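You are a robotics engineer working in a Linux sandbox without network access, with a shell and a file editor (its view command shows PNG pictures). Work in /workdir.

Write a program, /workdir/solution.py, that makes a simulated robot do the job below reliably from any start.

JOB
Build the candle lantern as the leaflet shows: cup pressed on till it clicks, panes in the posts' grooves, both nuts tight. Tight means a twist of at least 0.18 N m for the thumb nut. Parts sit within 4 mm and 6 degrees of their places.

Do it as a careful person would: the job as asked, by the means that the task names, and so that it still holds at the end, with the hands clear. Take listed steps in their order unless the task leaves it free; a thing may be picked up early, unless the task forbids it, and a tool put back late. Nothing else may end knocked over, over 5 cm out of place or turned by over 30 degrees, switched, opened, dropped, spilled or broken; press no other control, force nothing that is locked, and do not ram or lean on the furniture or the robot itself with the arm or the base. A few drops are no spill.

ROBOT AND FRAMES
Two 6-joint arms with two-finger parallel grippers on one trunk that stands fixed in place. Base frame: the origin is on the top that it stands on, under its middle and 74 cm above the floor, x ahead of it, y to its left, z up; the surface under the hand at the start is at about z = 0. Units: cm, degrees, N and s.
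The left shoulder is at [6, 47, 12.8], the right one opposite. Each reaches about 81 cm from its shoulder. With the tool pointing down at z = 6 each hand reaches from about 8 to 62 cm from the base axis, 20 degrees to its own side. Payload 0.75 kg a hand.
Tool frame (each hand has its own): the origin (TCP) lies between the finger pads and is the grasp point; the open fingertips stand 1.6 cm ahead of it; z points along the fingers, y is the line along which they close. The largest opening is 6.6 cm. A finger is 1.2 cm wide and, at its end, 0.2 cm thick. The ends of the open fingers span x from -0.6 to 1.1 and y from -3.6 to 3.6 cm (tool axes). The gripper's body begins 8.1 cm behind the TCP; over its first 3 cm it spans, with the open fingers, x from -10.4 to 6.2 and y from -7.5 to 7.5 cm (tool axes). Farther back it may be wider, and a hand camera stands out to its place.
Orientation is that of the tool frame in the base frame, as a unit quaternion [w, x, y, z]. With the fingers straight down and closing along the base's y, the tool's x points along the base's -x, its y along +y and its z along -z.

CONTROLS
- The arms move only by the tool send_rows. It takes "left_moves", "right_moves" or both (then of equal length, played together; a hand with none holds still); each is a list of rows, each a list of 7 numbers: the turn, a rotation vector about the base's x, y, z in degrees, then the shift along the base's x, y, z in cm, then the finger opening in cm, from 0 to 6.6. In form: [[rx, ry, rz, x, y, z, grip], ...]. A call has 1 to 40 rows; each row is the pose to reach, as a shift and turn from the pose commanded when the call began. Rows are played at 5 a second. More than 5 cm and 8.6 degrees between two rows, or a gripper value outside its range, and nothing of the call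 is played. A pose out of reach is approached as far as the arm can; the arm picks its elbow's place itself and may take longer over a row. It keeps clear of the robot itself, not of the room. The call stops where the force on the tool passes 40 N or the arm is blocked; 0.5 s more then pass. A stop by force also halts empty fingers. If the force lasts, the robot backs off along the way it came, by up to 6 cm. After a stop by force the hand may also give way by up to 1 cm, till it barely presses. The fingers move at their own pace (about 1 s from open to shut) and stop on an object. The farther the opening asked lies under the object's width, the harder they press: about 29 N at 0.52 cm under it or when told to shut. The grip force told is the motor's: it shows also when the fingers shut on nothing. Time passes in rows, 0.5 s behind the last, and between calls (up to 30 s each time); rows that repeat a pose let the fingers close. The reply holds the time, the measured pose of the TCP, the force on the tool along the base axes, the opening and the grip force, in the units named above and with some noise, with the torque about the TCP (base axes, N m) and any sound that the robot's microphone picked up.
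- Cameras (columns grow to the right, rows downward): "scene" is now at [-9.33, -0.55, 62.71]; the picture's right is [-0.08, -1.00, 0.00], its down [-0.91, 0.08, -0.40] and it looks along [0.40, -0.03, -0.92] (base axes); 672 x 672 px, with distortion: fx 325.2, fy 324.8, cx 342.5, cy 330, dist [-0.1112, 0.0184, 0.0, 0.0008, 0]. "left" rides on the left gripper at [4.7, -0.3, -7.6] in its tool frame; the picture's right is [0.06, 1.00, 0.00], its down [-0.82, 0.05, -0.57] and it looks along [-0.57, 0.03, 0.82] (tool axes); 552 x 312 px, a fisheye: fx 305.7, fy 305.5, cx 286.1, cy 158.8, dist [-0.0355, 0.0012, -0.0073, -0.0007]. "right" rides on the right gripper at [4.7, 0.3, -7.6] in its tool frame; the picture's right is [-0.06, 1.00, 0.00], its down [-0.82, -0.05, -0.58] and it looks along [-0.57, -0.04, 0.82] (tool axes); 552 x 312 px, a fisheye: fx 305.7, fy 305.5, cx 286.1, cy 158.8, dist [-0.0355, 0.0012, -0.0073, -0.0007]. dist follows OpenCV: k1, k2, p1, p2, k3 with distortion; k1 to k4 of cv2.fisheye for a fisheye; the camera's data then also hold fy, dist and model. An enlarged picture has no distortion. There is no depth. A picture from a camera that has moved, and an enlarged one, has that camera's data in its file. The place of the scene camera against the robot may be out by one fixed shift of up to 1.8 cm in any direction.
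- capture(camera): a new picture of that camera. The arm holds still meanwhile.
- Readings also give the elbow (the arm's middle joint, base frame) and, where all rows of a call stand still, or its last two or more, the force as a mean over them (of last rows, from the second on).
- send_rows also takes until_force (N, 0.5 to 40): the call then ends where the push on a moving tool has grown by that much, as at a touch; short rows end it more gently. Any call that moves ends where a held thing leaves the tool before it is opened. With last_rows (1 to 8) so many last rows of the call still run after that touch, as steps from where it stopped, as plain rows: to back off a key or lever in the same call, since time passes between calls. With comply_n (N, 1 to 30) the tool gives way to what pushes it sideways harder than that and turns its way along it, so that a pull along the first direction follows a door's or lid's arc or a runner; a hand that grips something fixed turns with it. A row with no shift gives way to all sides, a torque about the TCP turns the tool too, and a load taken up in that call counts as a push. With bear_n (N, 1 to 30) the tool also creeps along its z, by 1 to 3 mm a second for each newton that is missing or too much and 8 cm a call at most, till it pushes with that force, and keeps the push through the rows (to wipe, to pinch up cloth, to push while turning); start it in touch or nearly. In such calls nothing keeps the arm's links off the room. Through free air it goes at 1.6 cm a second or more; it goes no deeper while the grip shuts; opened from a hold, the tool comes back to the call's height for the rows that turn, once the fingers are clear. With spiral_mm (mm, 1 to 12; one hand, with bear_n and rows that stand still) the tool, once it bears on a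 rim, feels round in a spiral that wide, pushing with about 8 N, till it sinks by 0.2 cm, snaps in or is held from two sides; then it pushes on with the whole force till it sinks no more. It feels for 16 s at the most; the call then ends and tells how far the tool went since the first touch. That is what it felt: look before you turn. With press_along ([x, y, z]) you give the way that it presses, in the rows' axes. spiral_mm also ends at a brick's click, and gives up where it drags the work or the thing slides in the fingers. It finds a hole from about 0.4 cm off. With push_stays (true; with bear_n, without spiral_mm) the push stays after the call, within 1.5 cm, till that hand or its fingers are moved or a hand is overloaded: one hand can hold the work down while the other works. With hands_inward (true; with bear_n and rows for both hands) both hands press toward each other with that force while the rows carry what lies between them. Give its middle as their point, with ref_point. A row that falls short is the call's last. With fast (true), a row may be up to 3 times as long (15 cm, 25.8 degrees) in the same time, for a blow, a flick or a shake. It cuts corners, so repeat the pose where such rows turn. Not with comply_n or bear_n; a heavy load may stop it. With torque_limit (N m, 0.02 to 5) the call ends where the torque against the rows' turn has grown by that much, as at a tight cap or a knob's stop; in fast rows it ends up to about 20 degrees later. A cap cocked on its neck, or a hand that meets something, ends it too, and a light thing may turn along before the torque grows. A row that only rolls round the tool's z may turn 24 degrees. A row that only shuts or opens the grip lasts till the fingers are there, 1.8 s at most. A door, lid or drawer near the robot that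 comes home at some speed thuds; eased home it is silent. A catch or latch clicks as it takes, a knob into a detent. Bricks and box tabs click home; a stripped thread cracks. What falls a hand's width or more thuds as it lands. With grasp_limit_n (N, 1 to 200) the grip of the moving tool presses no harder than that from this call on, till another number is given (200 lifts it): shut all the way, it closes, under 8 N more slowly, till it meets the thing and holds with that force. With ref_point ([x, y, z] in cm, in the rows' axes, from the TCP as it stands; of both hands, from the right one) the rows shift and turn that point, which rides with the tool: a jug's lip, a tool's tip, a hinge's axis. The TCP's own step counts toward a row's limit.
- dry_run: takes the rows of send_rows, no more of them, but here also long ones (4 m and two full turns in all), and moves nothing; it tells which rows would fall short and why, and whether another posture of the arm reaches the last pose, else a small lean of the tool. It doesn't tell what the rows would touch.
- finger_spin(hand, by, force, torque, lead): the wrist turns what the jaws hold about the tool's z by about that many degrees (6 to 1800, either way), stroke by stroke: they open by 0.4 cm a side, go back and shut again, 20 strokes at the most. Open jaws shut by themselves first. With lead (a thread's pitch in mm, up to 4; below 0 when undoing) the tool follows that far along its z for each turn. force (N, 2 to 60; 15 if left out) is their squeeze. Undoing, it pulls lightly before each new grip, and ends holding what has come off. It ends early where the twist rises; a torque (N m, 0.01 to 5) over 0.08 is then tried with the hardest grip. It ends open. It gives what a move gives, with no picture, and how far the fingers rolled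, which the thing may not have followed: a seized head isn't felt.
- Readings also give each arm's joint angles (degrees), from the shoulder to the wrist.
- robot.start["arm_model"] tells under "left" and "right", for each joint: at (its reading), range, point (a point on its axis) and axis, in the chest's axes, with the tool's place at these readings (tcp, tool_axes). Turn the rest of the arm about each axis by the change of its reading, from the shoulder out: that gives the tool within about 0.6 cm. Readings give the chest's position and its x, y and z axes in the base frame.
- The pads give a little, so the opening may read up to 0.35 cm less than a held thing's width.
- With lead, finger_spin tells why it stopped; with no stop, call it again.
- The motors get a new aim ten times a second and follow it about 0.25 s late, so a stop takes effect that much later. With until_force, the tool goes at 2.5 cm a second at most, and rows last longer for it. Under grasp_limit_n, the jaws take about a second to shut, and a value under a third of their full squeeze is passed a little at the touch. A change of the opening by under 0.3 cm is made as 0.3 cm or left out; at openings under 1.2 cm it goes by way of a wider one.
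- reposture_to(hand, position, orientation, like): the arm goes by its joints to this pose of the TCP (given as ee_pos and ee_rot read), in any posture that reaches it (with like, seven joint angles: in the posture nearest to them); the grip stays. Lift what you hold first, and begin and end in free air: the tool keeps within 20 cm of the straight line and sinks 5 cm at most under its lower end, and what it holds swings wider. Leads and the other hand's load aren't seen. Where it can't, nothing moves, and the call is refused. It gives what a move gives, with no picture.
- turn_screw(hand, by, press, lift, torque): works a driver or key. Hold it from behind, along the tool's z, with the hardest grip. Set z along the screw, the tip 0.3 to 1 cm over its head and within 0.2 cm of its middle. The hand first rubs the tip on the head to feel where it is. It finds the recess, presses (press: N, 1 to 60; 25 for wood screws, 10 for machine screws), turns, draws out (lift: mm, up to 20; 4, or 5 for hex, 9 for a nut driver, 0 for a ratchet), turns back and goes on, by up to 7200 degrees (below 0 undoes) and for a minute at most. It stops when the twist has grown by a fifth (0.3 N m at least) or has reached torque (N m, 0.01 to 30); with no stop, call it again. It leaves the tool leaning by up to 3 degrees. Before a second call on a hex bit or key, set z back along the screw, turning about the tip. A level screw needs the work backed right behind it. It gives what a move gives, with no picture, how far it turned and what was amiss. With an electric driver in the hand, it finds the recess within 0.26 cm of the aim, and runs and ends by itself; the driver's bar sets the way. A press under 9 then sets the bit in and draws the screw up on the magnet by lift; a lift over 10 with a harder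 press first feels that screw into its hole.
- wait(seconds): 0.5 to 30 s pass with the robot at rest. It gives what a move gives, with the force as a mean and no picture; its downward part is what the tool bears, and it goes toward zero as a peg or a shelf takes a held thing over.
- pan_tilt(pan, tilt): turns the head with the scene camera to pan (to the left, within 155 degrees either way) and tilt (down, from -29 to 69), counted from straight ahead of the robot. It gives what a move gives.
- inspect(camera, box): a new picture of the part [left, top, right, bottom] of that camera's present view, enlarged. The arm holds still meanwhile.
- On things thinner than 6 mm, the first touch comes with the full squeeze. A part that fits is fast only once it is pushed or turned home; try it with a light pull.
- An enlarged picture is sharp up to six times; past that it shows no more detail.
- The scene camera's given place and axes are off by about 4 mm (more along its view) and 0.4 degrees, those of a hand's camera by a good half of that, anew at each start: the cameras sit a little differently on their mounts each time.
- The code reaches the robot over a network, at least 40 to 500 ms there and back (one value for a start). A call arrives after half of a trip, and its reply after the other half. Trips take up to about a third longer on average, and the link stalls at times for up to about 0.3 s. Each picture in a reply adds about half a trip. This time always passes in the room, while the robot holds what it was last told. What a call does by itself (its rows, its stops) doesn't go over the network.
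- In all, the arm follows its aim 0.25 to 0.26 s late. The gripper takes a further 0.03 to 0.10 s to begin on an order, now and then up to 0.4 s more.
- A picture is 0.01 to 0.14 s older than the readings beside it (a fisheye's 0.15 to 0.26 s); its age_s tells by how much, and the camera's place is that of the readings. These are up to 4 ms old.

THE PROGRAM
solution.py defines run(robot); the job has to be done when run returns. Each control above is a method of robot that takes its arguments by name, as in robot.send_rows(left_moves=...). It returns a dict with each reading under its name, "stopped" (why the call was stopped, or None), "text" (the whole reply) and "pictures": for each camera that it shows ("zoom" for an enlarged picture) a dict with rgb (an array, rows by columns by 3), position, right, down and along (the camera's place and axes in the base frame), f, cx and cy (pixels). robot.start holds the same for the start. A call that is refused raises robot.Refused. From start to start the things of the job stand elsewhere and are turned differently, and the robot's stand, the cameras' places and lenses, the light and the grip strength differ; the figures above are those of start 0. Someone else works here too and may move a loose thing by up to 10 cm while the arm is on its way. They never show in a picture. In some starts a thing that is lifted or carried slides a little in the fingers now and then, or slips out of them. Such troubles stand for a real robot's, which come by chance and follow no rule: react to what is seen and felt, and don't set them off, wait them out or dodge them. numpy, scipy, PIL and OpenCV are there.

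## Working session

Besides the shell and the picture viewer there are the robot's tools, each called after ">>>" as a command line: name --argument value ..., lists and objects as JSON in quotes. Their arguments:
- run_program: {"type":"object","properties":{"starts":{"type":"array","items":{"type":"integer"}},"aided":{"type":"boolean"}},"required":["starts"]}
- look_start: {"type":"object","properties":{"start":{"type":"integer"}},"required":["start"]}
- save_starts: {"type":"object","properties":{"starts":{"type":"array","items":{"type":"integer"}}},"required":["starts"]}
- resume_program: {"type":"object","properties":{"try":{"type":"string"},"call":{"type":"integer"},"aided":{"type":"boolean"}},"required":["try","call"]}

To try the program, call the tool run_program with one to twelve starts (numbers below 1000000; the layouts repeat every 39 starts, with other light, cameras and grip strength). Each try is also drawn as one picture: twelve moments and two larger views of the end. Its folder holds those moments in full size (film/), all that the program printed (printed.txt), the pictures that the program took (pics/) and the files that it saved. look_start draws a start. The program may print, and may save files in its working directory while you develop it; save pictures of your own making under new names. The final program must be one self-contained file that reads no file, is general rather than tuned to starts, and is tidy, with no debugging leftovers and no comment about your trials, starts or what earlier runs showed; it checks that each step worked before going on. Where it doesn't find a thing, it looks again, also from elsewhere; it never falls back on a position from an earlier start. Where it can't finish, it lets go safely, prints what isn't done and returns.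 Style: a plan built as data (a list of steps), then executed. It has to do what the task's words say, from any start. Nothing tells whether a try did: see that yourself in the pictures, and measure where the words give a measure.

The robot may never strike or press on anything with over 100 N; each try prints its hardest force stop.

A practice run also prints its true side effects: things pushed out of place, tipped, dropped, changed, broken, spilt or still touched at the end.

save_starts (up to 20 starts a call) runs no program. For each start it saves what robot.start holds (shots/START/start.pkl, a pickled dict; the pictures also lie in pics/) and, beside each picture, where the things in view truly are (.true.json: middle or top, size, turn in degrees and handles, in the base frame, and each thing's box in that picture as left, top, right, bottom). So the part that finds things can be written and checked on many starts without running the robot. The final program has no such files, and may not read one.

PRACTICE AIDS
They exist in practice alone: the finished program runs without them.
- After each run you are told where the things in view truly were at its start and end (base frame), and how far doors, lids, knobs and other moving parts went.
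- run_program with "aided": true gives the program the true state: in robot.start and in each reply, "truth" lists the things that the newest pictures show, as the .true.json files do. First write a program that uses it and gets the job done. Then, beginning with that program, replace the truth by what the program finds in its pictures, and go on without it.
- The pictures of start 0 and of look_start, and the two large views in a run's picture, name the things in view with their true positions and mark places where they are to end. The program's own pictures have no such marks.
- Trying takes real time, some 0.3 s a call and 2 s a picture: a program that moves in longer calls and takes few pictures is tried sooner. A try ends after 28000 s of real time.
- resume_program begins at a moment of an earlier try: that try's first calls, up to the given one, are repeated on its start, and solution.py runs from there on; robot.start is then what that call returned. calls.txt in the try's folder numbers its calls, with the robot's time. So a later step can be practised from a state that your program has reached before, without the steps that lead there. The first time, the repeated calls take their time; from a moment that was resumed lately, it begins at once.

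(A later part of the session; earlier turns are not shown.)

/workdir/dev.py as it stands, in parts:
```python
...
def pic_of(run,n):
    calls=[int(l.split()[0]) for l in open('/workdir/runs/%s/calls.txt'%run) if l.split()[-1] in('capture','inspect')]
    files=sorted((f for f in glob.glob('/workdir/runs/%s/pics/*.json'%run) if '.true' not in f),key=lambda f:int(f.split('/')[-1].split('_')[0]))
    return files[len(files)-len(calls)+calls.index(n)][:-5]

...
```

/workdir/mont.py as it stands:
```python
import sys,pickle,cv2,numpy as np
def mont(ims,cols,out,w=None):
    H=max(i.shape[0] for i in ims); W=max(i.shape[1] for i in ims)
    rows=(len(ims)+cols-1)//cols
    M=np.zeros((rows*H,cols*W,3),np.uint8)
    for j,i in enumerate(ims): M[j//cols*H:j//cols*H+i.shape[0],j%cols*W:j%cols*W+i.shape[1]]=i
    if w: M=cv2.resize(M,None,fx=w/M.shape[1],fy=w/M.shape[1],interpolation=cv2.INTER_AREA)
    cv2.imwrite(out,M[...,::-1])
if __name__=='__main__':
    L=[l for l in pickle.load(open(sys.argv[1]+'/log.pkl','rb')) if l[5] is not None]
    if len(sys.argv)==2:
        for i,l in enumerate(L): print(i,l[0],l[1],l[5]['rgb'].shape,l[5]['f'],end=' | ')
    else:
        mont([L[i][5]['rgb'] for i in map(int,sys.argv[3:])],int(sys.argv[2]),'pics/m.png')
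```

```bash
cd /workdir; for s in 145 151; do L=runs/063_start$s/log.txt; grep "DONE\|CARRY" $L | cut -c1-120; grep -A42 "===== slide pane 3" $L | grep -v still | cut -c1-250; echo; done
```

```text
[94 155s] DONE cup [-0.02  0.01  0.01  0.85  0.52 -0.02]
[131 204s] DONE candle [ 0.09  0.02  0.1  -0.01 -0.26  0.25]
[131 204s] CARRY 0.3 [34. 13.] 75.0 6 1.5 [(0, 35), (0, 35)] []
[194 308s] DONE post 3 [ 0.01 -0.05  0.05 -0.04  0.04 -0.55]
[230 362s] DONE post 4 [-0.03  0.    0.03 -0.01  0.09  0.35]
[263 414s] DONE post 2 [ 0.03 -0.02  0.01 -0.05 -0.01 -0.49]
[297 466s] DONE post 1 [ 0.01  0.05  0.02  0.06 -0.02  0.22]
[297 466s] CARRY 1.7 [16. -6.] 45.0 -30 1.5 [(0, 35), (0, 35)] ['nut']
[408 647s] DONE pane 4 [-0.06  0.1   0.09  0.21  0.19 -0.52]
[462 729s] DONE pane 1 [-0.    0.02  0.14  0.27 -0.14 -0.05]
[462 729s] ===== slide pane 3 in  cpu 74 rss 219 20:27
[462 729s] WAY pane 3 right 1.4
[464 735s] look r OK pane 0.81/49 pane r 0.66/77 | hand [ 0.   -0.    0.02  0.02  0.    0.01] | pane [-0.    0.01  0.   -0.84 -0.04 -0.26] | pane rack [-0.03  0.03 -0.   -0.   -0.   -0.09] 0.2s
[468 740s] look r OK pane 0.88/78 pane r 0.61/77 | hand [ 0.01  0.    0.03 -0.03 -0.03  0.02] | pane [ 0.    0.    0.01 -0.2   0.17  0.29] | pane rack [-0.02  0.   -0.    0.    0.   -0.02] 0.2s
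[477 755s] INHAND pane sunk -0.36 [ 0.12  0.22 -0.3  -0.92  0.28  0.12] 0.67
[480 758s] look r OK pane 0.62/182 base 0.74/301 cup 0.54/115 candle 0.80/64 | hand [-0.04  0.03  0.03  0.08  0.08  0.02] | pane [ 0.    0.    0.07  0.01 -0.1  -0.06] | base [-0.01 -0.    0.   -0.    0.   -0.  ] 1.1s
[484 763s] look r OK pane 0.59/179 base 0.75/302 cup 0.58/118 candle 0.78/65 | hand [-0.01 -0.04 -0.01 -0.04  0.02  0.04] | pane [0.01 0.01 0.01 0.07 0.02 0.01] | base [ 0.    0.01  0.   -0.    0.    0.  ] 1.2s
[488 770s] entry 14.5 -0.30570910542157925 [-0.05 -0.08 13.74 -0.14  0.09  0.2 ]
[491 771s] look r OK pane 0.61/177 base 0.75/306 cup 0.55/124 candle 0.77/68 | hand [ 0.01 -0.02  0.02 -0.01 -0.05 -0.02] | pane [ 0.02  0.02  0.03 -0.1   0.    0.  ] | base [-0. -0.  0. -0. -0.  0.] 1.2s
[494 777s] entry 13.0 1.0243089043363494 [ 0.08  0.2  13.57  0.86 -0.22  0.03]
[498 780s] look r OK pane 0.60/177 base 0.76/307 cup 0.55/122 candle 0.76/68 | hand [-0.01  0.01  0.01  0.01  0.   -0.02] | pane [ 0.01  0.01  0.01 -0.38  0.32 -0.05] | base [-0.    0.   -0.    0.    0.   -0.01] 1.2s
[501 786s] entry 13.0 1.0858394698718303 [-0.06  0.01 13.64  0.78 -0.1   0.03]
[504 787s] look r OK pane 0.60/175 base 0.75/308 cup 0.58/121 candle 0.79/68 | hand [ 0.   -0.   -0.01 -0.01 -0.01 -0.  ] | pane [ 0.   -0.    0.    0.03  0.06  0.03] | base [ 0.   -0.    0.   -0.    0.    0.02] 1.2s
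[507 793s] entry 13.0 1.0098173660697078 [ 0.06  0.03 13.56  0.63 -0.16 -0.06]
[511 795s] look r OK pane 0.60/176 base 0.76/309 cup 0.58/121 candle 0.78/68 | hand [-0.   -0.   -0.   -0.02  0.01  0.  ] | pane [-0.01 -0.    0.01 -0.57  0.52 -0.01] | base [-0.   -0.    0.   -0.    0.   -0.01] 1.0s
[514 801s] entry 13.0 1.0818615241709235 [-0.03 -0.06 13.63  0.78 -0.08 -0.03]
[518 804s] look r OK pane 0.60/177 base 0.76/308 cup 0.55/123 candle 0.77/69 | hand [ 0.    0.02 -0.01 -0.01  0.01  0.01] | pane [-0.   -0.    0.   -0.03  0.09  0.01] | base [ 0.  0.  0. -0. -0. -0.] 1.1s
[521 809s] entry 13.0 1.0244737135149862 [ 0.05  0.22 13.57  0.69 -0.26  0.15]
[525 812s] look r OK pane 0.58/176 base 0.76/309 cup 0.56/123 candle 0.76/69 | hand [ 0.    0.01  0.01 -0.03  0.03  0.03] | pane [-0.01 -0.01  0.02 -0.4   0.35 -0.01] | base [ 0.  0.  0. -0.  0.  0.] 1.1s
[528 818s] entry 13.0 1.0441474111899147 [ 0.03  0.12 13.59  0.85 -0.35  0.22]
[534 823s] look r OK pane 0.58/178 base 0.76/310 cup 0.59/113 candle 0.78/69 | hand [ 0.01 -0.02  0.    0.02 -0.03  0.01] | pane [-0.02 -0.02  0.01 -0.18  0.22 -0.01] | base [ 0.   -0.    0.   -0.    0.    0.02] 1.1s
[537 829s] entry 13.0 1.063418689964701 [ 0.21  0.24 13.61  0.56 -0.44  0.02]
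[543 835s] look r OK pane 0.60/178 base 0.76/309 cup 0.60/110 candle 0.79/69 | hand [-0.01 -0.    0.    0.   -0.   -0.  ] | pane [ 0.    0.01  0.    0.08 -0.08  0.04] | base [ 0.    0.    0.   -0.    0.   -0.01] 1.1s
[546 840s] entry 13.0 1.0594818735649891 [ 0.07  0.1  13.61  0.77 -0.23  0.23]
[547 842s] PRINT slide pane 3 in: the pane does not go in
[554 850s] INHAND pane sunk -0.36 [ 0.12 -0.    0.16 -0.09  1.16  0.13] 0.71
[557 853s] look r OK pane 0.65/180 base 0.76/298 cup 0.59/96 candle 0.76/64 | hand [ 0.    0.01  0.   -0.    0.03  0.  ] | pane [-0.   -0.    0.04  0.09 -0.16  0.11] | base [-0.   -0.    0.   -0.    0.    0.01] 1.1s
[560 856s] look r OK pane 0.63/174 base 0.75/303 cup 0.59/100 candle 0.80/66 | hand [ 0.02 -0.01  0.01 -0.03  0.03  0.03] | pane [-0.   -0.    0.03  0.03 -0.01  0.03] | base [ 0.01  0.    0.   -0.    0.   -0.  ] 1.1s
[563 861s] entry 14.5 0.09033291019635925 [-0.05  0.03 14.14 -0.08  0.09  0.15]
[567 864s] look r OK pane 0.60/172 base 0.74/309 cup 0.57/115 candle 0.76/69 | hand [-0.01 -0.    0.    0.01  0.01  0.  ] | pane [-0.    0.    0.01  0.02 -0.06 -0.02] | base [-0.01  0.    0.   -0.    0.   -0.  ] 1.1s
[570 870s] entry 13.0 0.9676782467629366 [ 0.01  0.14 13.52  0.76 -0.1  -0.1 ]
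[574 873s] look r OK pane 0.56/173 base 0.75/310 cup 0.56/109 candle 0.74/69 | hand [ 0.01 -0.01  0.01 -0.   -0.01  0.02] | pane [-0.01 -0.    0.02 -0.21  0.14  0.  ] | base [-0.    0.    0.   -0.    0.    0.01] 1.1s
[582 885s] entry 13.0 -0.09607422773036944 [-0.21 -0.13 12.45 -0.38  0.12  0.14]
[600 910s] seated 0.5761320904897712 [ 0.09  0.38  0.58  0.55 -0.01  0.07]
[604 915s] look r FAIL pane 0.51/136 base 0.06/302 cup 0.09/153 candle 0.14/89 | hand [0. 0. 0. 0. 0. 0.] | pane [0. 0. 0. 0. 0. 0.] | base [0. 0. 0. 0. 0. 0.] 0.9s

[82 161s] DONE cup [-0.   -0.01  0.   -0.13  0.73 -0.05]
[114 214s] DONE candle [ 0.01 -0.03  0.07 -0.08 -0.42  0.12]
[114 214s] CARRY 0.3 [34. 12.] 150.0 21 1.5 [(0, 35), (0, 52)] []
[180 346s] DONE post 4 [-0.01  0.01 -0.   -0.03  0.14  0.1 ]
[214 401s] DONE post 1 [-0.    0.05 -0.   -0.02  0.12 -0.1 ]
[250 465s] DONE post 3 [-0.06  0.01  0.   -0.05  0.23  0.22]
[283 520s] DONE post 2 [ 0.01  0.03 -0.01 -0.05  0.14 -0.19]
[283 520s] CARRY 1.6 [16. -6.] 45.0 74 1.5 [(0, 35), (-25, 68)] ['hood']
[392 738s] DONE pane 4 [ 0.02 -0.01  0.07 -0.06 -0.12 -0.27]
[453 841s] DONE pane 1 [-0.06  0.06  0.13  0.1  -0.07 -0.24]
[453 841s] ===== slide pane 3 in  cpu 73 rss 219 20:29
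[453 841s] WAY pane 3 right 1.4
[455 847s] look r OK pane 0.86/59 pane r 0.69/75 | hand [ 0.   -0.   -0.01  0.04  0.01  0.  ] | pane [-0.    0.01  0.01 -0.96 -0.04  0.03] | pane rack [-0.02 -0.02  0.   -0.   -0.   -0.05] 0.2s
[458 852s] look r OK pane 0.93/75 pane r 0.66/71 | hand [-0.    0.   -0.   -0.    0.01 -0.01] | pane [ 0.    0.    0.01 -0.05  0.01 -0.  ] | pane rack [ 0.   -0.    0.    0.   -0.    0.01] 0.2s
[466 867s] INHAND pane sunk -0.16 [ 0.14  0.05 -0.06 -0.26  0.2  -0.39] 0.76
[469 870s] look r OK pane 0.73/174 base 0.80/285 cup 0.53/113 candle 0.81/64 | hand [-0.02  0.01  0.03 -0.05 -0.02  0.03] | pane [ 0.01 -0.   -0.    0.07 -0.19 -0.1 ] | base [-0.01 -0.   -0.   -0.   -0.    0.01] 1.1s
[473 876s] look r OK pane 0.69/172 base 0.81/289 cup 0.57/115 candle 0.81/66 | hand [-0.03  0.03  0.02  0.03 -0.01 -0.  ] | pane [ 0.    0.   -0.01  0.02  0.03 -0.03] | base [ 0.    0.   -0.   -0.   -0.   -0.01] 1.1s
[476 883s] entry 14.5 -0.09733008502222162 [ 0.    0.   13.95 -0.19 -0.06 -0.15]
[480 886s] look r OK pane 0.67/167 base 0.81/291 cup 0.57/123 candle 0.82/70 | hand [-0.   -0.02 -0.   -0.04 -0.04 -0.01] | pane [ 0.01  0.01  0.01  0.08 -0.05 -0.05] | base [ 0.    0.    0.   -0.    0.    0.01] 1.1s
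[485 896s] entry 13.0 -0.0001832261763272669 [-0.11 -0.   12.55  0.24 -0.11  0.14]
[511 938s] seated -0.44205053517417914 [-0.52 -0.17 -0.44 -0.3   0.93 -0.95]
[515 942s] look r FAIL pane 0.32/115 base 0.07/302 cup 0.08/165 candle 0.07/93 | hand [0. 0. 0. 0. 0. 0.] | pane [0. 0. 0. 0. 0. 0.] | base [0. 0. 0. 0. 0. 0.] 1.0s
[515 942s] look - FAIL base 0.08/299 cup 0.11/170 candle 0.09/93 post 0.15/296 | hand  | base [0. 0. 0. 0. 0. 0.] 0.9s
[515 942s] look r FAIL pane 0.32/115 base 0.07/302 cup 0.08/165 candle 0.07/93 | hand [0. 0. 0. 0. 0. 0.] | pane [0. 0. 0. 0. 0. 0.] | base [0. 0. 0. 0. 0. 0.] 1.0s
[515 942s] look - FAIL base 0.08/299 cup 0.11/170 candle 0.09/93 post 0.15/296 | hand  | base [0. 0. 0. 0. 0. 0.] 0.7s
[515 942s] PRINT slide pane 3 in: the pane or the base is not where it should be
[520 958s] base 0 0.5 0.66 [19.18 -5.67] 61.0
[520 958s] base 0 0.46 0.46 [19.15 -5.65] -29.0
[522 966s] look r OK pane 0.52/62 base 0.74/32 | hand [-0.   -0.   -0.02  0.    0.01  0.01] | pane [-0.01  0.01  0.   -0.55 -0.96 -0.19] | base [ 0.01  0.    0.   -0.   -0.   -0.09] 0.2s
[524 968s] look r FAIL pane 0.46/74 base 0.79/33 | hand [0. 0. 0. 0. 0. 0.] | pane [0. 0. 0. 0. 0. 0.] | base [0. 0. 0. 0. 0. 0.] 0.2s
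[524 968s] PRINT slide pane 3 in: the pane is not where it was
[531 985s] look r FAIL pane 0.39/60 base 0.77/32 | hand [0. 0. 0. 0. 0. 0.] | pane [0. 0. 0. 0. 0. 0.] | base [0. 0. 0. 0. 0. 0.] 0.1s
[531 985s] PRINT slide pane 3 in: the pane is not where it was
```

```bash
cd /workdir; awk '$1>=480 && $1<=513' runs/063_start151/raw.txt | cut -c1-150; python3 -c "
from dev import *
r='063_start151'
ims=[cv2.imread('runs/%s/ov/0480.jpg'%r)[...,::-1], cv2.imread('runs/%s/ov/0515.jpg'%r)[...,::-1]]
mont(ims,1,'o.jpg')"
```

```text
481 889.6 send_rows 4 r [19.81, -9.51, 24.74] 0.23 26.6 [5.0, 12.1, 4.3] [-0.2, 0.08, 0.01] 0.0 1798835435
482 891.2 send_rows 4 r [19.79, -9.52, 24.72] 0.23 27.1 [3.4, 10.1, 10.8] [-0.11, 0.08, -0.01] 0.0 1798835439
483 892.8 send_rows 4 r [19.89, -9.45, 24.58] 0.23 27.1 [0.4, 4.0, 13.9] [-0.09, -0.16, -0.02] 0.0 1798835444
484 894.4 send_rows 4 r [19.86, -9.48, 24.37] 0.23 27.0 [0.2, 2.5, 13.5] [-0.09, -0.15, -0.04] 0.0 1798835448
485 896.0 send_rows 4 r [19.7, -9.53, 24.11] 0.23 26.4 [-0.7, -1.4, 11.1] [0.05, -0.09, -0.01] 0.0 1798835452
486 897.6 send_rows 4 r [19.65, -9.75, 24.03] 0.23 27.1 [2.6, 7.3, 10.1] [-0.07, 0.02, -0.02] 0.0 1798835456
487 899.3 send_rows 4 r [19.46, -9.61, 23.39] 0.23 26.3 [-2.7, -2.8, 15.8] [-0.07, -0.16, -0.08] 0.0 1798835460
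488 900.9 send_rows 4 r [19.68, -9.46, 22.14] 0.23 27.4 [-1.1, -0.3, 10.4] [-0.05, -0.01, -0.09] 0.0 1798835464
489 902.5 send_rows 4 r [19.7, -9.5, 20.84] 0.23 26.8 [-1.1, 0.3, 6.7] [-0.06, 0.05, 0.01] 0.0 1798835468
490 904.1 send_rows 4 r [19.76, -9.55, 20.46] 0.23 27.2 [0.4, 6.3, 8.1] [-0.06, -0.04, -0.01] 0.0 1798835472
491 905.7 send_rows 4 r [19.78, -9.58, 19.36] 0.23 26.8 [-1.4, -0.3, 8.4] [-0.02, -0.08, -0.06] 0.0 1798835476
492 907.3 send_rows 4 r [19.97, -9.57, 18.54] 0.23 27.6 [-1.0, 0.1, 7.7] [-0.04, -0.08, -0.06] 0.0 1798835480
493 908.9 send_rows 4 r [19.94, -9.58, 17.69] 0.23 26.7 [-1.1, -1.0, 8.2] [-0.06, -0.14, -0.01] 0.0 1798835484
494 910.5 send_rows 4 r [19.87, -9.64, 16.96] 0.23 27.0 [1.4, 4.0, 6.7] [-0.02, -0.03, -0.07] 0.0 1798835489
495 912.1 send_rows 4 r [19.93, -9.63, 15.93] 0.23 26.7 [-1.6, -0.5, 5.2] [-0.15, -0.06, -0.04] 0.0 1798835493
496 913.7 send_rows 4 r [19.97, -9.69, 14.94] 0.23 27.1 [-1.3, -0.9, 5.3] [-0.08, 0.09, -0.04] 0.0 1798835497
497 915.4 send_rows 4 r [19.95, -9.61, 14.18] 0.23 26.9 [-1.0, -0.2, 4.6] [-0.12, 0.05, -0.12] 0.0 1798835500
498 917.0 send_rows 4 r [19.9, -9.7, 13.24] 0.23 27.0 [-2.4, -4.2, 3.0] [0.11, -0.2, -0.1] 0.0 1798835504
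499 918.6 send_rows 4 r [19.94, -9.51, 12.57] 0.23 27.2 [-1.9, 0.8, 6.8] [-0.16, -0.03, -0.12] 0.0 1798835509
500 920.2 send_rows 4 r [19.85, -9.45, 12.25] 0.23 27.0 [-1.0, 2.1, 8.7] [0.09, -0.39, -0.09] 0.0 1798835513
501 921.8 send_rows 4 r [19.73, -9.53, 12.2] 0.23 27.3 [2.0, 10.4, 4.0] [-0.27, -0.19, -0.19] 0.0 1798835517
502 923.4 send_rows 4 r [19.74, -9.51, 12.15] 0.23 27.0 [-2.1, 0.3, 8.9] [-0.07, -0.35, -0.17] 0.0 1798835521
503 925.0 send_rows 4 r [19.72, -9.53, 12.14] 0.23 26.7 [-2.7, 4.9, 11.9] [-0.15, -0.41, -0.2] 0.0 1798835525
504 926.6 send_rows 4 r [19.69, -9.51, 12.09] 0.23 27.1 [-5.7, -7.4, 4.7] [-0.08, -0.38, -0.18] 0.0 1798835528
505 928.3 send_rows 4 r [19.68, -9.45, 11.96] 0.23 27.1 [-1.8, 1.7, 11.1] [-0.41, -0.45, -0.26] 0.0 1798835532
506 929.9 send_rows 4 r [19.67, -9.52, 11.93] 0.23 26.9 [-2.8, 0.6, 9.6] [0.14, -0.41, -0.27] 0.0 1798835536
507 931.5 send_rows 4 r [19.67, -9.44, 11.72] 0.23 27.3 [-5.5, -9.3, 5.0] [0.07, -0.56, -0.28] 0.0 1798835541
508 933.1 send_rows 4 r [19.62, -9.56, 11.68] 0.23 27.1 [-0.3, 10.9, 6.0] [-0.42, -0.32, -0.27] 0.0 1798835545
509 934.7 send_rows 4 r [19.65, -9.51, 11.47] 0.23 26.7 [-7.1, -8.6, 6.3] [0.06, -0.38, -0.27] 0.0 1798835549
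510 936.3 send_rows 4 r [19.65, -9.53, 11.21] 0.23 27.4 [-5.1, 1.3, 8.9] [0.08, -0.58, -0.36] 0.0 1798835553
511 937.9 send_rows 4 r [19.52, -9.75, 11.11] 0.23 27.3 [-2.1, 6.1, 20.1] [-2.02, 1.37, -0.47] 0.0 1798835558
512 939.5 send_rows 4 r [19.6, -9.72, 11.1] 1.17 0.0 [-2.9, 1.0, 3.0] [-0.11, -0.11, -0.02] 1.25 1798835563
513 942.5 send_rows 11 r [20.27, -9.74, 15.88] 1.22 0.0 [-0.3, 0.1, -5.7] [0.25, -0.01, -0.04] 1.25 1798835571
```

View /workdir/o.jpg

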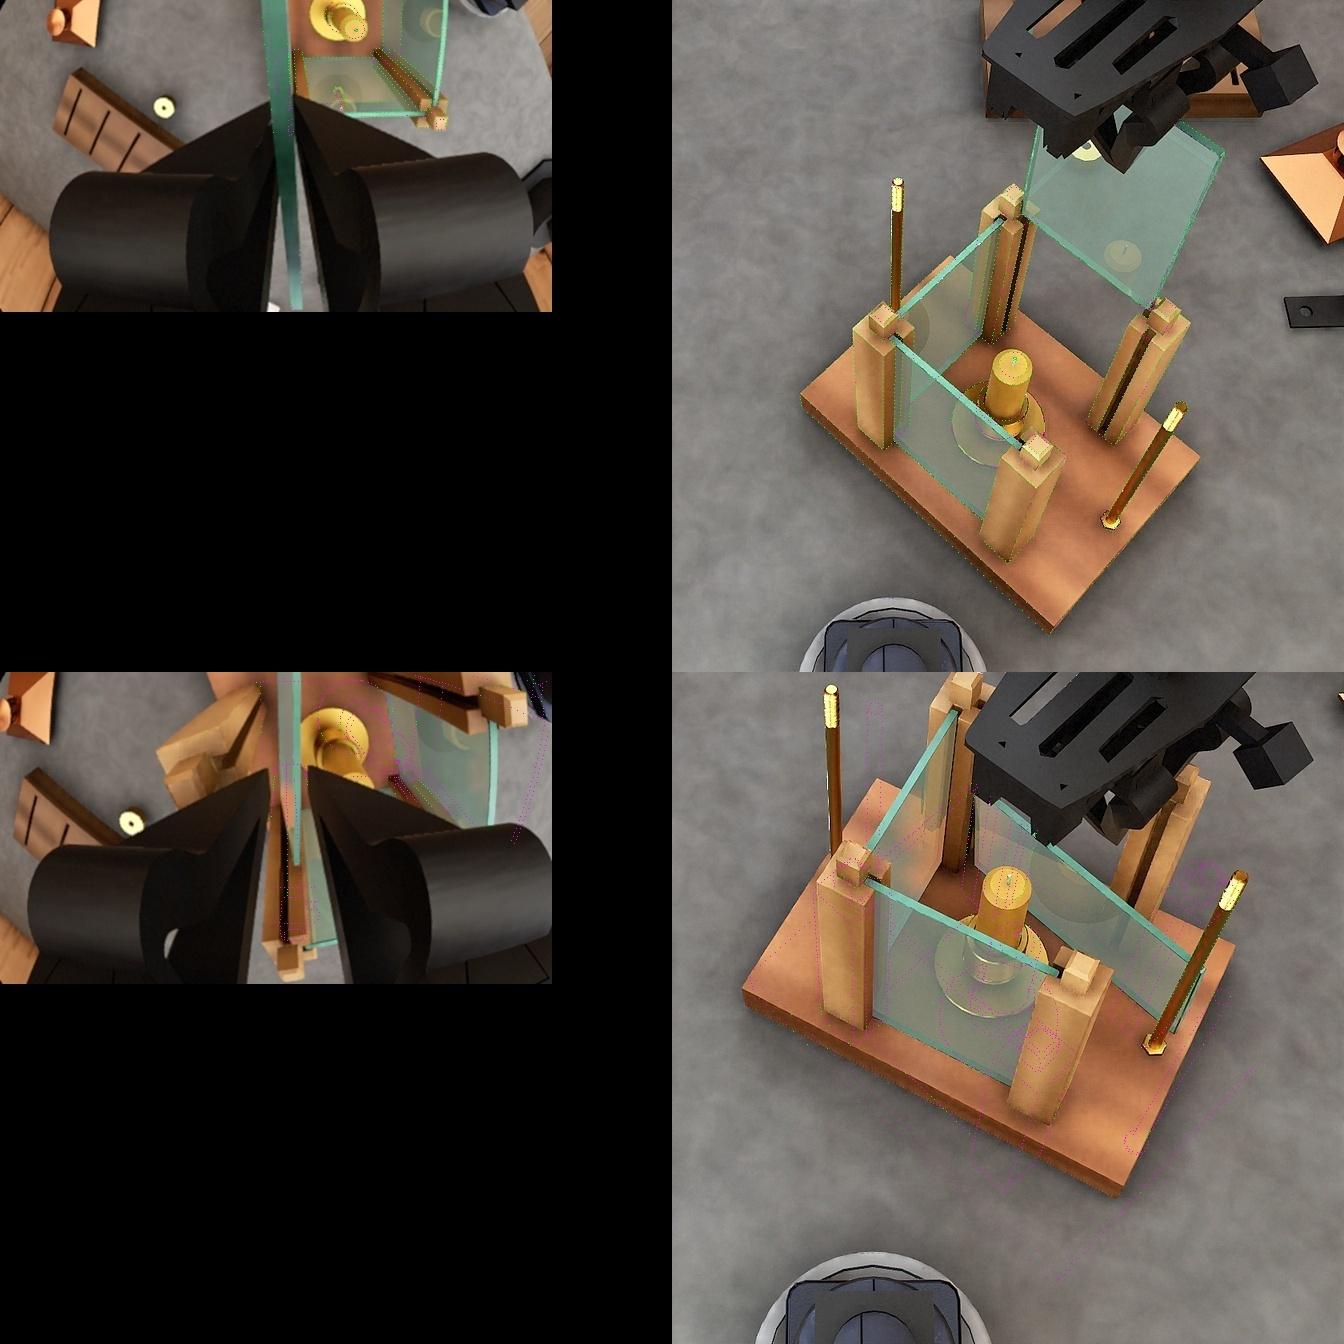

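```bash
cd /workdir; python3 -c "
from dev import *
ims=[]
for r,n,box in (('063_start145',498,None),('063_start151',480,None)):
    z=cv2.imread(pic_of(r,n)+'.png')[...,::-1]; w=cv2.imread(pic_of(r,n-1)+'.png')[...,::-1]
    o=cv2.imread('runs/%s/ov/%04d.jpg'%(r,n))[...,::-1]
    print(z.shape,w.shape,o.shape)
    ims+=[cv2.resize(o[0:200,190:460],None,fx=2.9,fy=2.9,interpolation=cv2.INTER_CUBIC),cv2.resize(o[100:380,672+260:672+600],None,fx=2.3,fy=2.3,interpolation=cv2.INTER_CUBIC)]
mont(ims,2,'o.jpg')"; awk '$1>=488 && $1<=504' runs/063_start145/raw.txt | cut -c1-150; grep -h "^\[49[0-9]\|^\[50" runs/063_start145/truth.txt | python3 -c "
import sys,json
for l in sys.stdin:
    n,t=json.loads(l); print(n,[(x[0][-4:],x[1],x[2],x[3],x[4]) for x in t if 'pane' in x[0] and x[1][2]>15 or 'base' in x[0]])"
```

```text
(672, 672, 3) (312, 552, 3) (672, 1344, 3)
(672, 672, 3) (312, 552, 3) (672, 1344, 3)
488 769.9 send_rows 4 r [20.11, -9.23, 25.26] 0.22 33.4 [0.7, 1.1, 4.8] [-0.3, 0.07, 0.04] 0.0 1798835305
489 771.3 send_rows 4 r [20.12, -9.18, 25.04] 0.22 32.5 [0.7, 2.8, 8.2] [-0.45, 0.14, -0.04] 0.0 1798835307
492 774.2 send_rows 4 r [20.14, -9.21, 25.07] 0.22 33.5 [3.5, 11.3, 7.9] [-0.4, 0.14, -0.02] 0.0 1798835316
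493 775.6 send_rows 4 r [20.09, -9.3, 25.12] 0.22 33.2 [3.8, 9.3, 8.2] [-0.43, 0.22, 0.01] 0.0 1798835319
494 777.0 send_rows 4 r [20.17, -9.12, 25.05] 0.22 33.2 [-2.6, -8.6, 1.7] [0.31, -0.22, -0.02] 0.0 1798835323
495 778.4 send_rows 4 r [20.12, -9.1, 25.08] 0.22 32.7 [-3.5, -9.7, -5.4] [0.28, -0.01, 0.0] 0.0 1798835326
496 779.8 send_rows 4 r [20.1, -9.2, 25.02] 0.22 33.0 [3.0, 9.2, 10.5] [0.19, -0.24, -0.01] 0.0 1798835329
499 782.7 send_rows 4 r [20.07, -9.26, 25.05] 0.22 32.5 [3.9, 9.6, 11.0] [-0.41, 0.33, -0.02] 0.0 1798835339
500 784.1 send_rows 4 r [20.05, -9.31, 25.07] 0.22 33.3 [4.4, 11.7, 7.3] [-0.37, 0.17, 0.03] 0.0 1798835343
501 785.5 send_rows 4 r [20.05, -9.34, 25.09] 0.22 32.8 [3.6, 10.3, 9.0] [-0.43, 0.18, -0.05] 0.0 1798835346
502 786.9 send_rows 4 r [20.19, -9.24, 25.05] 0.22 32.9 [-2.1, -9.6, -6.5] [0.25, -0.04, 0.03] 0.0 1798835349
50 [('base', [42.6, 6.7, 9.5], -111.0, 0, [0.0, 19.0])]
490 [('base', [16.7, -6.2, 9.5], -136.0, 0, [0.0, 19.0]), ('pane', [20.1, -9.7, 21.7], 44.0, 1, [15.2, 28.1])]
491 [('base', [16.7, -6.2, 9.5], -136.0, 0, [0.0, 19.0]), ('pane', [20.1, -9.7, 21.7], 44.0, 1, [15.2, 28.1])]
497 [('base', [16.7, -6.2, 9.5], -136.0, 0, [0.0, 19.0]), ('pane', [20.1, -9.7, 21.7], 44.0, 1, [15.2, 28.1])]
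498 [('base', [16.7, -6.2, 9.5], -136.0, 0, [0.0, 19.0]), ('pane', [20.1, -9.7, 21.7], 44.0, 1, [15.2, 28.1])]
503 [('base', [16.7, -6.2, 9.5], -136.0, 0, [0.0, 19.0]), ('pane', [20.2, -9.8, 21.7], 44.0, 1, [15.2, 28.1])]
504 [('base', [16.7, -6.2, 9.5], -136.0, 0, [0.0, 19.0]), ('pane', [20.2, -9.8, 21.7], 44.0, 1, [15.2, 28.1])]
```

View /workdir/o.jpg

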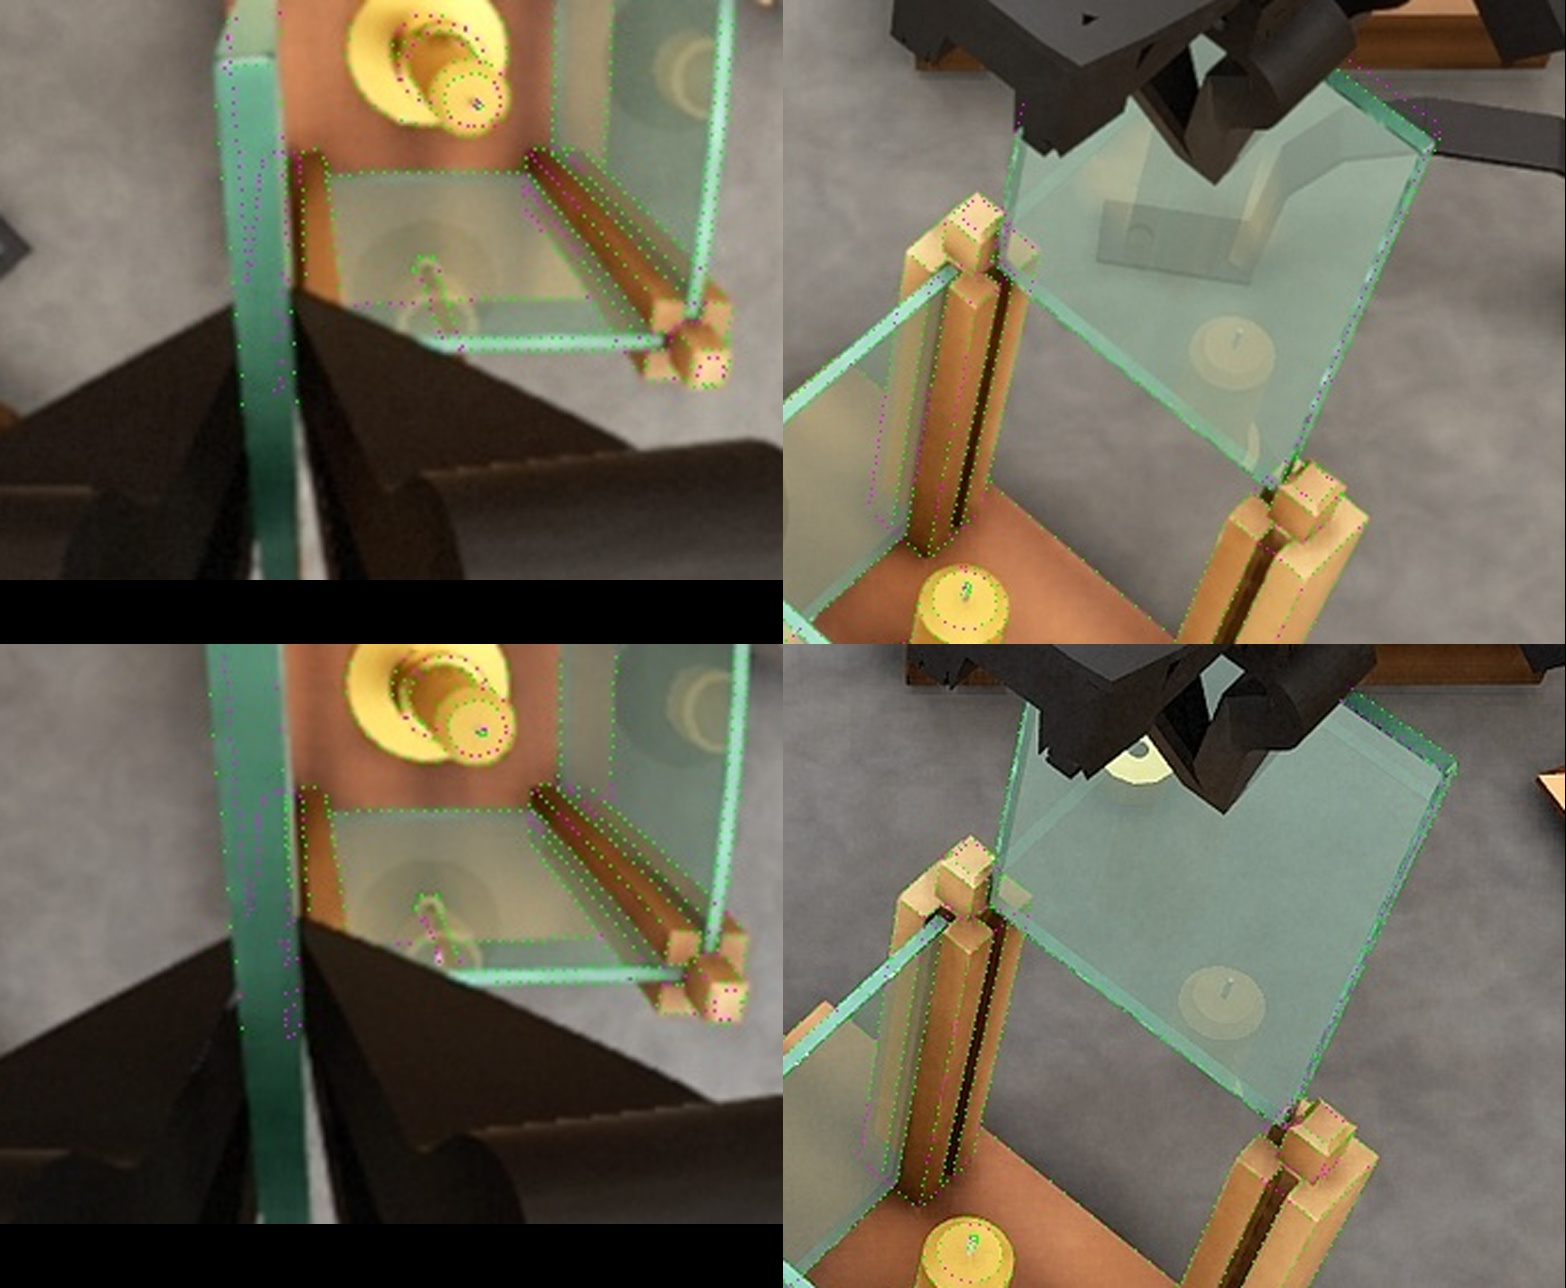

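```bash
cd /workdir; cat > t43.py <<'EOF'
import glob,re,sys
for f in sorted(glob.glob('runs/0%s*/log.txt'%sys.argv[1])):
    cur=None
    for l in open(f):
        if ' WAY pane' in l: cur=[f[5:-8].replace('_start',':'),l.split('WAY ')[1].split(' right')[0].split(' left')[0]]; ent=[]; inh=[]
        if cur is None: continue
        if 'INHAND' in l: inh.append(re.sub(r'\s+',' ',l.split('sunk ')[1].strip()))
        if 'entry 13.0' in l: ent.append('%.2f'%float(l.split()[4]))
        if ' seated ' in l:
            print(*cur,inh[0],'| ent',*ent[:3],'(%d)'%len(ent),'| seat %.2f'%float(l.split()[3])); cur=None
EOF
python3 t43.py 63; python3 t43.py 58 | awk '{print}' | head -50
```

```text
063:140 pane 4 -0.20 [-0.07 0. -0.12 -0.13 0.01 0.08] 0.84 | ent -0.08 (1) | seat 0.03
063:140 pane 1 -0.05 [ 0.12 0.06 -0.02 -0.41 0.19 0.13] 0.79 | ent 0.01 (1) | seat 0.08
063:140 pane 3 -0.07 [ 0.12 0.01 -0.06 -0.12 0.13 -0.2 ] 0.81 | ent 0.07 (1) | seat 0.07
063:140 pane 2 0.01 [-0.08 -0.03 -0.29 -0.04 0.05 0.18] 0.79 | ent 0.02 (1) | seat 0.02
063:141 pane 2 0.62 [ 0.07 0.02 0.59 -0.29 0.63 0.32] 0.82 | ent -0.13 (1) | seat 0.07
063:141 pane 3 -0.13 [ 0.06 0.01 -0.07 -0.13 -0.04 -0.25] 0.77 | ent 0.08 (1) | seat 0.19
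063:141 pane 1 1.11 [ 0.07 0.05 1.1 -0.35 0.2 -0.23] 0.79 | ent -0.04 (1) | seat 0.15
063:141 pane 4 0.13 [ 0.05 0.01 -0.04 -0.25 0.11 0.2 ] 0.81 | ent 0.03 (1) | seat 0.10
063:142 pane 4 -0.05 [-0.06 -0.03 -0.08 0.05 0.32 0.27] 0.81 | ent -0.19 (1) | seat 0.03
063:142 pane 1 -0.26 [ 0.06 0. -0.02 -0.04 0.1 0.04] 0.7 | ent -0.02 (1) | seat 0.28
063:142 pane 3 -0.06 [ 0.04 0.01 -0.08 -0.06 0.25 0.02] 0.73 | ent -0.01 (1) | seat 0.13
063:142 pane 2 -0.09 [ 0.09 -0.03 -0.07 0.06 0.46 0.23] 0.84 | ent -0.03 (1) | seat 0.08
063:143 pane 2 0.10 [ 0.09 -0.02 0.06 -0.04 0.2 0.27] 0.83 | ent 0.05 (1) | seat 0.13
063:143 pane 3 0.08 [ 0.07 0.03 0.19 -0.29 0.57 0.12] 0.77 | ent -0.13 (1) | seat 0.01
063:143 pane 1 1.52 [ 0.07 0.06 1.53 -0.22 0.33 -0.56] 0.69 | ent 0.04 (1) | seat 0.64
063:143 pane 4 0.20 [ 0.08 0.01 0.05 -0.15 0.77 0.21] 0.78 | ent 0.07 (1) | seat 0.09
063:145 pane 4 -0.10 [-0.15 -0. -0.02 -0.02 0.67 0.18] 0.73 | ent -0.16 (1) | seat 0.12
063:145 pane 1 0.08 [ 0.1 0.03 0.01 -0.18 0.37 0.16] 0.65 | ent 0.08 (1) | seat 0.09
063:145 pane 3 -0.36 [ 0.12 0.22 -0.3 -0.92 0.28 0.12] 0.67 | ent 1.02 1.09 1.01 (10) | seat 0.58
063:146 pane 2 -0.22 [ 0.06 0.05 -0.13 -0.31 0.48 -0.04] 0.85 | ent 0.59 0.09 (2) | seat 0.73
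063:146 pane 3 0.02 [ 0.09 0.05 -0.03 -0.38 0.11 0.03] 0.71 | ent 0.05 (1) | seat 0.11
063:146 pane 1 -0.21 [ 0.05 0.03 -0.09 -0.18 0.11 -0.23] 0.73 | ent -0.08 (1) | seat 0.18
063:146 pane 4 -0.05 [ 0.11 -0.01 -0.03 -0.13 0.68 0.02] 0.76 | ent -0.12 (1) | seat 0.13
063:147 pane 4 -0.03 [ 0.09 -0.02 -0.04 -0.08 0.14 0.44] 0.81 | ent -0.20 (1) | seat 0.07
063:147 pane 1 -0.22 [ 0.12 0.01 -0.07 -0.18 0.31 0.32] 0.82 | ent 0.00 (1) | seat 0.11
063:147 pane 3 -0.15 [ 0.09 -0.04 -0. 0.04 0.12 0.25] 0.79 | ent -0.18 (1) | seat 0.01
063:147 pane 2 -0.09 [ 0.12 -0.01 -0.04 -0.08 0.41 0.36] 0.84 | ent -0.02 (1) | seat 0.09
063:150 pane 4 -0.14 [-0.01 -0.02 -0.13 0.02 0.03 0.11] 0.84 | ent 0.06 (1) | seat 0.06
063:150 pane 1 0.01 [ 0.06 -0. -0.04 -0.05 0.2 0.1 ] 0.77 | ent 0.02 (1) | seat 0.06
063:150 pane 3 1.53 [ 0.12 -0.03 1.59 0.16 -0.25 -0.23] 0.79 | ent 0.03 (1) | seat 0.10
063:150 pane 2 -0.08 [ 0.11 0.01 -0.05 -0.11 -0.01 0.2 ] 0.78 | ent -0.19 (1) | seat 0.51
063:151 pane 4 -0.12 [ 0.1 0.04 0.02 -0.32 -0.06 0.04] 0.85 | ent 0.07 (1) | seat 0.07
063:151 pane 1 -0.24 [ 0.15 0.07 -0.13 -0.39 -0.14 -0.09] 0.69 | ent 0.67 0.06 (2) | seat 0.17
063:151 pane 3 -0.16 [ 0.14 0.05 -0.06 -0.26 0.2 -0.39] 0.76 | ent -0.00 (1) | seat -0.44
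058:101 pane 4 -0.12 [-0.08 0. -0.13 -0.08 0.24 0.07] 0.83 | ent 0.03 (1) | seat 0.07
058:101 pane 1 0.05 [ 0.15 0.04 0.05 -0.33 0.04 0.19] 0.72 | ent 0.06 (1) | seat 0.07
058:101 pane 3 -0.13 [ 0.11 0.02 -0.09 -0.13 0.24 -0.13] 0.78 | ent -0.15 (1) | seat 0.12
058:101 pane 2 0.47 [-0.04 0.03 0.41 -0.25 -0.56 0.2 ] 0.78 | ent -0.08 (1) | seat 0.07
058:102 pane 2 0.13 [ 0.02 0.04 0.18 -0.4 0.7 0.14] 0.87 | ent 0.43 -0.07 (2) | seat -0.00
058:102 pane 3 0.09 [ 0.14 0.07 0.12 -0.55 0.62 0.09] 0.71 | ent -0.01 (1) | seat 0.05
058:102 pane 1 1.98 [ 0.11 0.06 1.88 -0.32 0.27 -0.61] 0.78 | ent 0.01 (1) | seat 0.09
058:102 pane 4 -0.04 [-0.04 -0.01 -0. -0.2 0.23 0.02] 0.81 | ent 0.47 -0.02 (2) | seat 0.05
058:103 pane 4 0.08 [-0.11 -0.06 0.21 0.07 0.4 0.38] 0.78 | ent -0.03 (1) | seat 0.02
058:103 pane 1 0.37 [-0.01 0.04 0.45 -0.27 0.41 -0.03] 0.73 | ent -0.13 (1) | seat 0.07
058:103 pane 3 0.01 [-0. 0.02 0.02 -0.17 0.12 -0.09] 0.75 | ent -0.14 (1) | seat 0.04
058:103 pane 2 -0.11 [-0.09 0.07 -0.22 -0.4 -0.27 0.1 ] 0.82 | ent 0.09 (1) | seat 0.15
058:105 pane 2 0.12 [ 0.06 0.08 0.05 -0.54 0.43 -0. ] 0.8 | ent -0.05 (1) | seat 0.12
058:105 pane 3 0.07 [ 0.06 0.07 0.03 -0.53 0.23 0.09] 0.69 | ent -0.04 (1) | seat 0.12
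058:105 pane 1 -0.07 [-0. 0.05 -0.11 -0.28 0.18 -0.32] 0.71 | ent -0.27 (1) | seat 0.12
058:105 pane 4 0.01 [ 0.03 0.02 -0.02 -0.27 0.35 -0.08] 0.78 | ent -0.03 (1) | seat 0.13
058:106 pane 4 -0.07 [ 0.04 -0. -0.02 -0.01 0.36 0.32] 0.9 | ent -0.04 (1) | seat 0.12
058:106 pane 1 -0.02 [ 0.16 0.01 -0.06 0.02 0.21 0.05] 0.71 | ent 0.09 (1) | seat 0.11
058:106 pane 3 -0.05 [ 0.12 -0. -0.1 0.15 0.35 -0.38] 0.79 | ent 0.04 (1) | seat 0.10
058:106 pane 2 0.03 [-0.1 -0. 0.01 0.01 -0.01 0.19] 0.82 | ent 0.05 (1) | seat 0.13
058:107 pane 2 -0.04 [ 0.1 -0. -0.02 -0.09 0.28 0.03] 0.87 | ent 0.01 (1) | seat 0.14
058:107 pane 3 -0.09 [ 0.06 0.02 -0.04 -0.19 0.23 0.06] 0.72 | ent 0.03 (1) | seat 0.13
058:107 pane 1 -0.09 [ 0.09 0.01 -0.06 -0.09 0.18 -0.15] 0.79 | ent -0.07 (1) | seat 0.19
058:107 pane 4 -0.01 [-0.02 -0.01 0.01 -0.09 0.17 0.06] 0.86 | ent -0.27 (1) | seat 0.16
058:108 pane 4 -0.14 [-0.07 0. -0.08 -0.08 0.08 0.33] 0.73 | ent 0.49 0.48 -0.13 (3) | seat 0.03
058:108 pane 1 0.14 [ 0.06 0.03 0.04 -0.17 0.42 0.31] 0.78 | ent 0.04 (1) | seat 0.03
058:108 pane 3 -0.01 [ 0.08 -0.03 -0. 0.04 0.25 0.36] 0.76 | ent -0.08 (1) | seat 0.04
058:108 pane 2 -0.01 [ 0.13 0.01 -0.04 -0.15 -0.23 0.39] 0.77 | ent 0.54 0.69 0.06 (3) | seat 0.07
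058:109 pane 4 -0.05 [ 0.09 0.02 -0.02 -0.23 0.22 0.1 ] 0.85 | ent -0.13 (1) | seat 0.07
058:109 pane 1 0.08 [ 0.06 0.04 -0. -0.37 0.04 0.12] 0.67 | ent -0.24 (1) | seat 0.13
058:109 pane 3 1.47 [ 0.01 0.01 1.45 -0.06 0.31 -0.47] 0.79 | ent -0.08 (1) | seat 0.20
058:109 pane 2 -0.18 [ 0.07 0.05 -0.11 -0.37 -0.05 0.13] 0.75 | ent 0.10 (1) | seat 0.20
058:112 pane 4 -0.03 [ 0.07 0.06 0.01 -0.53 0.03 0.04] 0.84 | ent -0.06 (1) | seat 0.02
058:112 pane 1 -0.13 [ 0.05 0.08 -0.14 -0.48 -0.05 -0.28] 0.82 | ent 0.09 (1) | seat 0.19
058:112 pane 3 -0.06 [ 0.16 0.07 -0.08 -0.43 0.23 -0.43] 0.75 | ent 0.64 0.06 (2) | seat 0.20
058:112 pane 2 0.04 [ 0.08 0.03 -0.07 -0.33 0.42 -0.07] 0.85 | ent -0.05 (1) | seat 0.12
058:113 pane 2 -0.23 [ 0.06 0.01 -0.05 -0.08 0.34 0.19] 0.88 | ent 0.02 (1) | seat 0.03
058:113 pane 3 0.02 [ 0.2 0.03 -0.09 -0.17 0.49 0.09] 0.78 | ent 0.08 (1) | seat 0.08
058:113 pane 1 -0.20 [ 0.19 0.01 -0.08 -0.03 0.37 -0.21] 0.78 | ent -0.06 (1) | seat 0.11
058:113 pane 4 -0.15 [ 0.12 0.01 -0.01 -0.11 0.26 0.29] 0.77 | ent 0.08 (1) | seat 0.05
058:114 pane 2 -0.07 [-0.09 0.03 0. -0.24 0.48 0.13] 0.79 | ent 0.04 (1) | seat 0.11
058:114 pane 3 0.47 [ 0.04 0.06 0.46 -0.38 0.47 0.15] 0.65 | ent -0.06 (1) | seat 0.10
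058:114 pane 1 0.08 [-0.03 0.04 -0.04 -0.16 0.23 -0.36] 0.68 | ent 0.03 (1) | seat 0.20
058:114 pane 4 -0.01 [ 0.04 -0.03 0.01 -0.01 0.44 0.17] 0.73 | ent -0.03 (1) | seat 0.12
058:116 pane 4 -0.08 [ 0.01 -0. -0.03 -0.08 0.38 0.29] 0.84 | ent -0.03 (1) | seat 0.08
058:116 pane 1 -0.21 [ 0.01 0.02 -0.11 -0.15 0.17 0.14] 0.72 | ent 0.01 (1) | seat 0.17
058:116 pane 3 -0.20 [ 0.14 -0.01 -0.15 0.1 0.24 -0.3 ] 0.78 | ent -0.12 (1) | seat 0.21
058:116 pane 2 -0.05 [ 0.12 -0.04 -0.14 0.13 0.56 0.14] 0.78 | ent 0.05 (1) | seat 0.16
```

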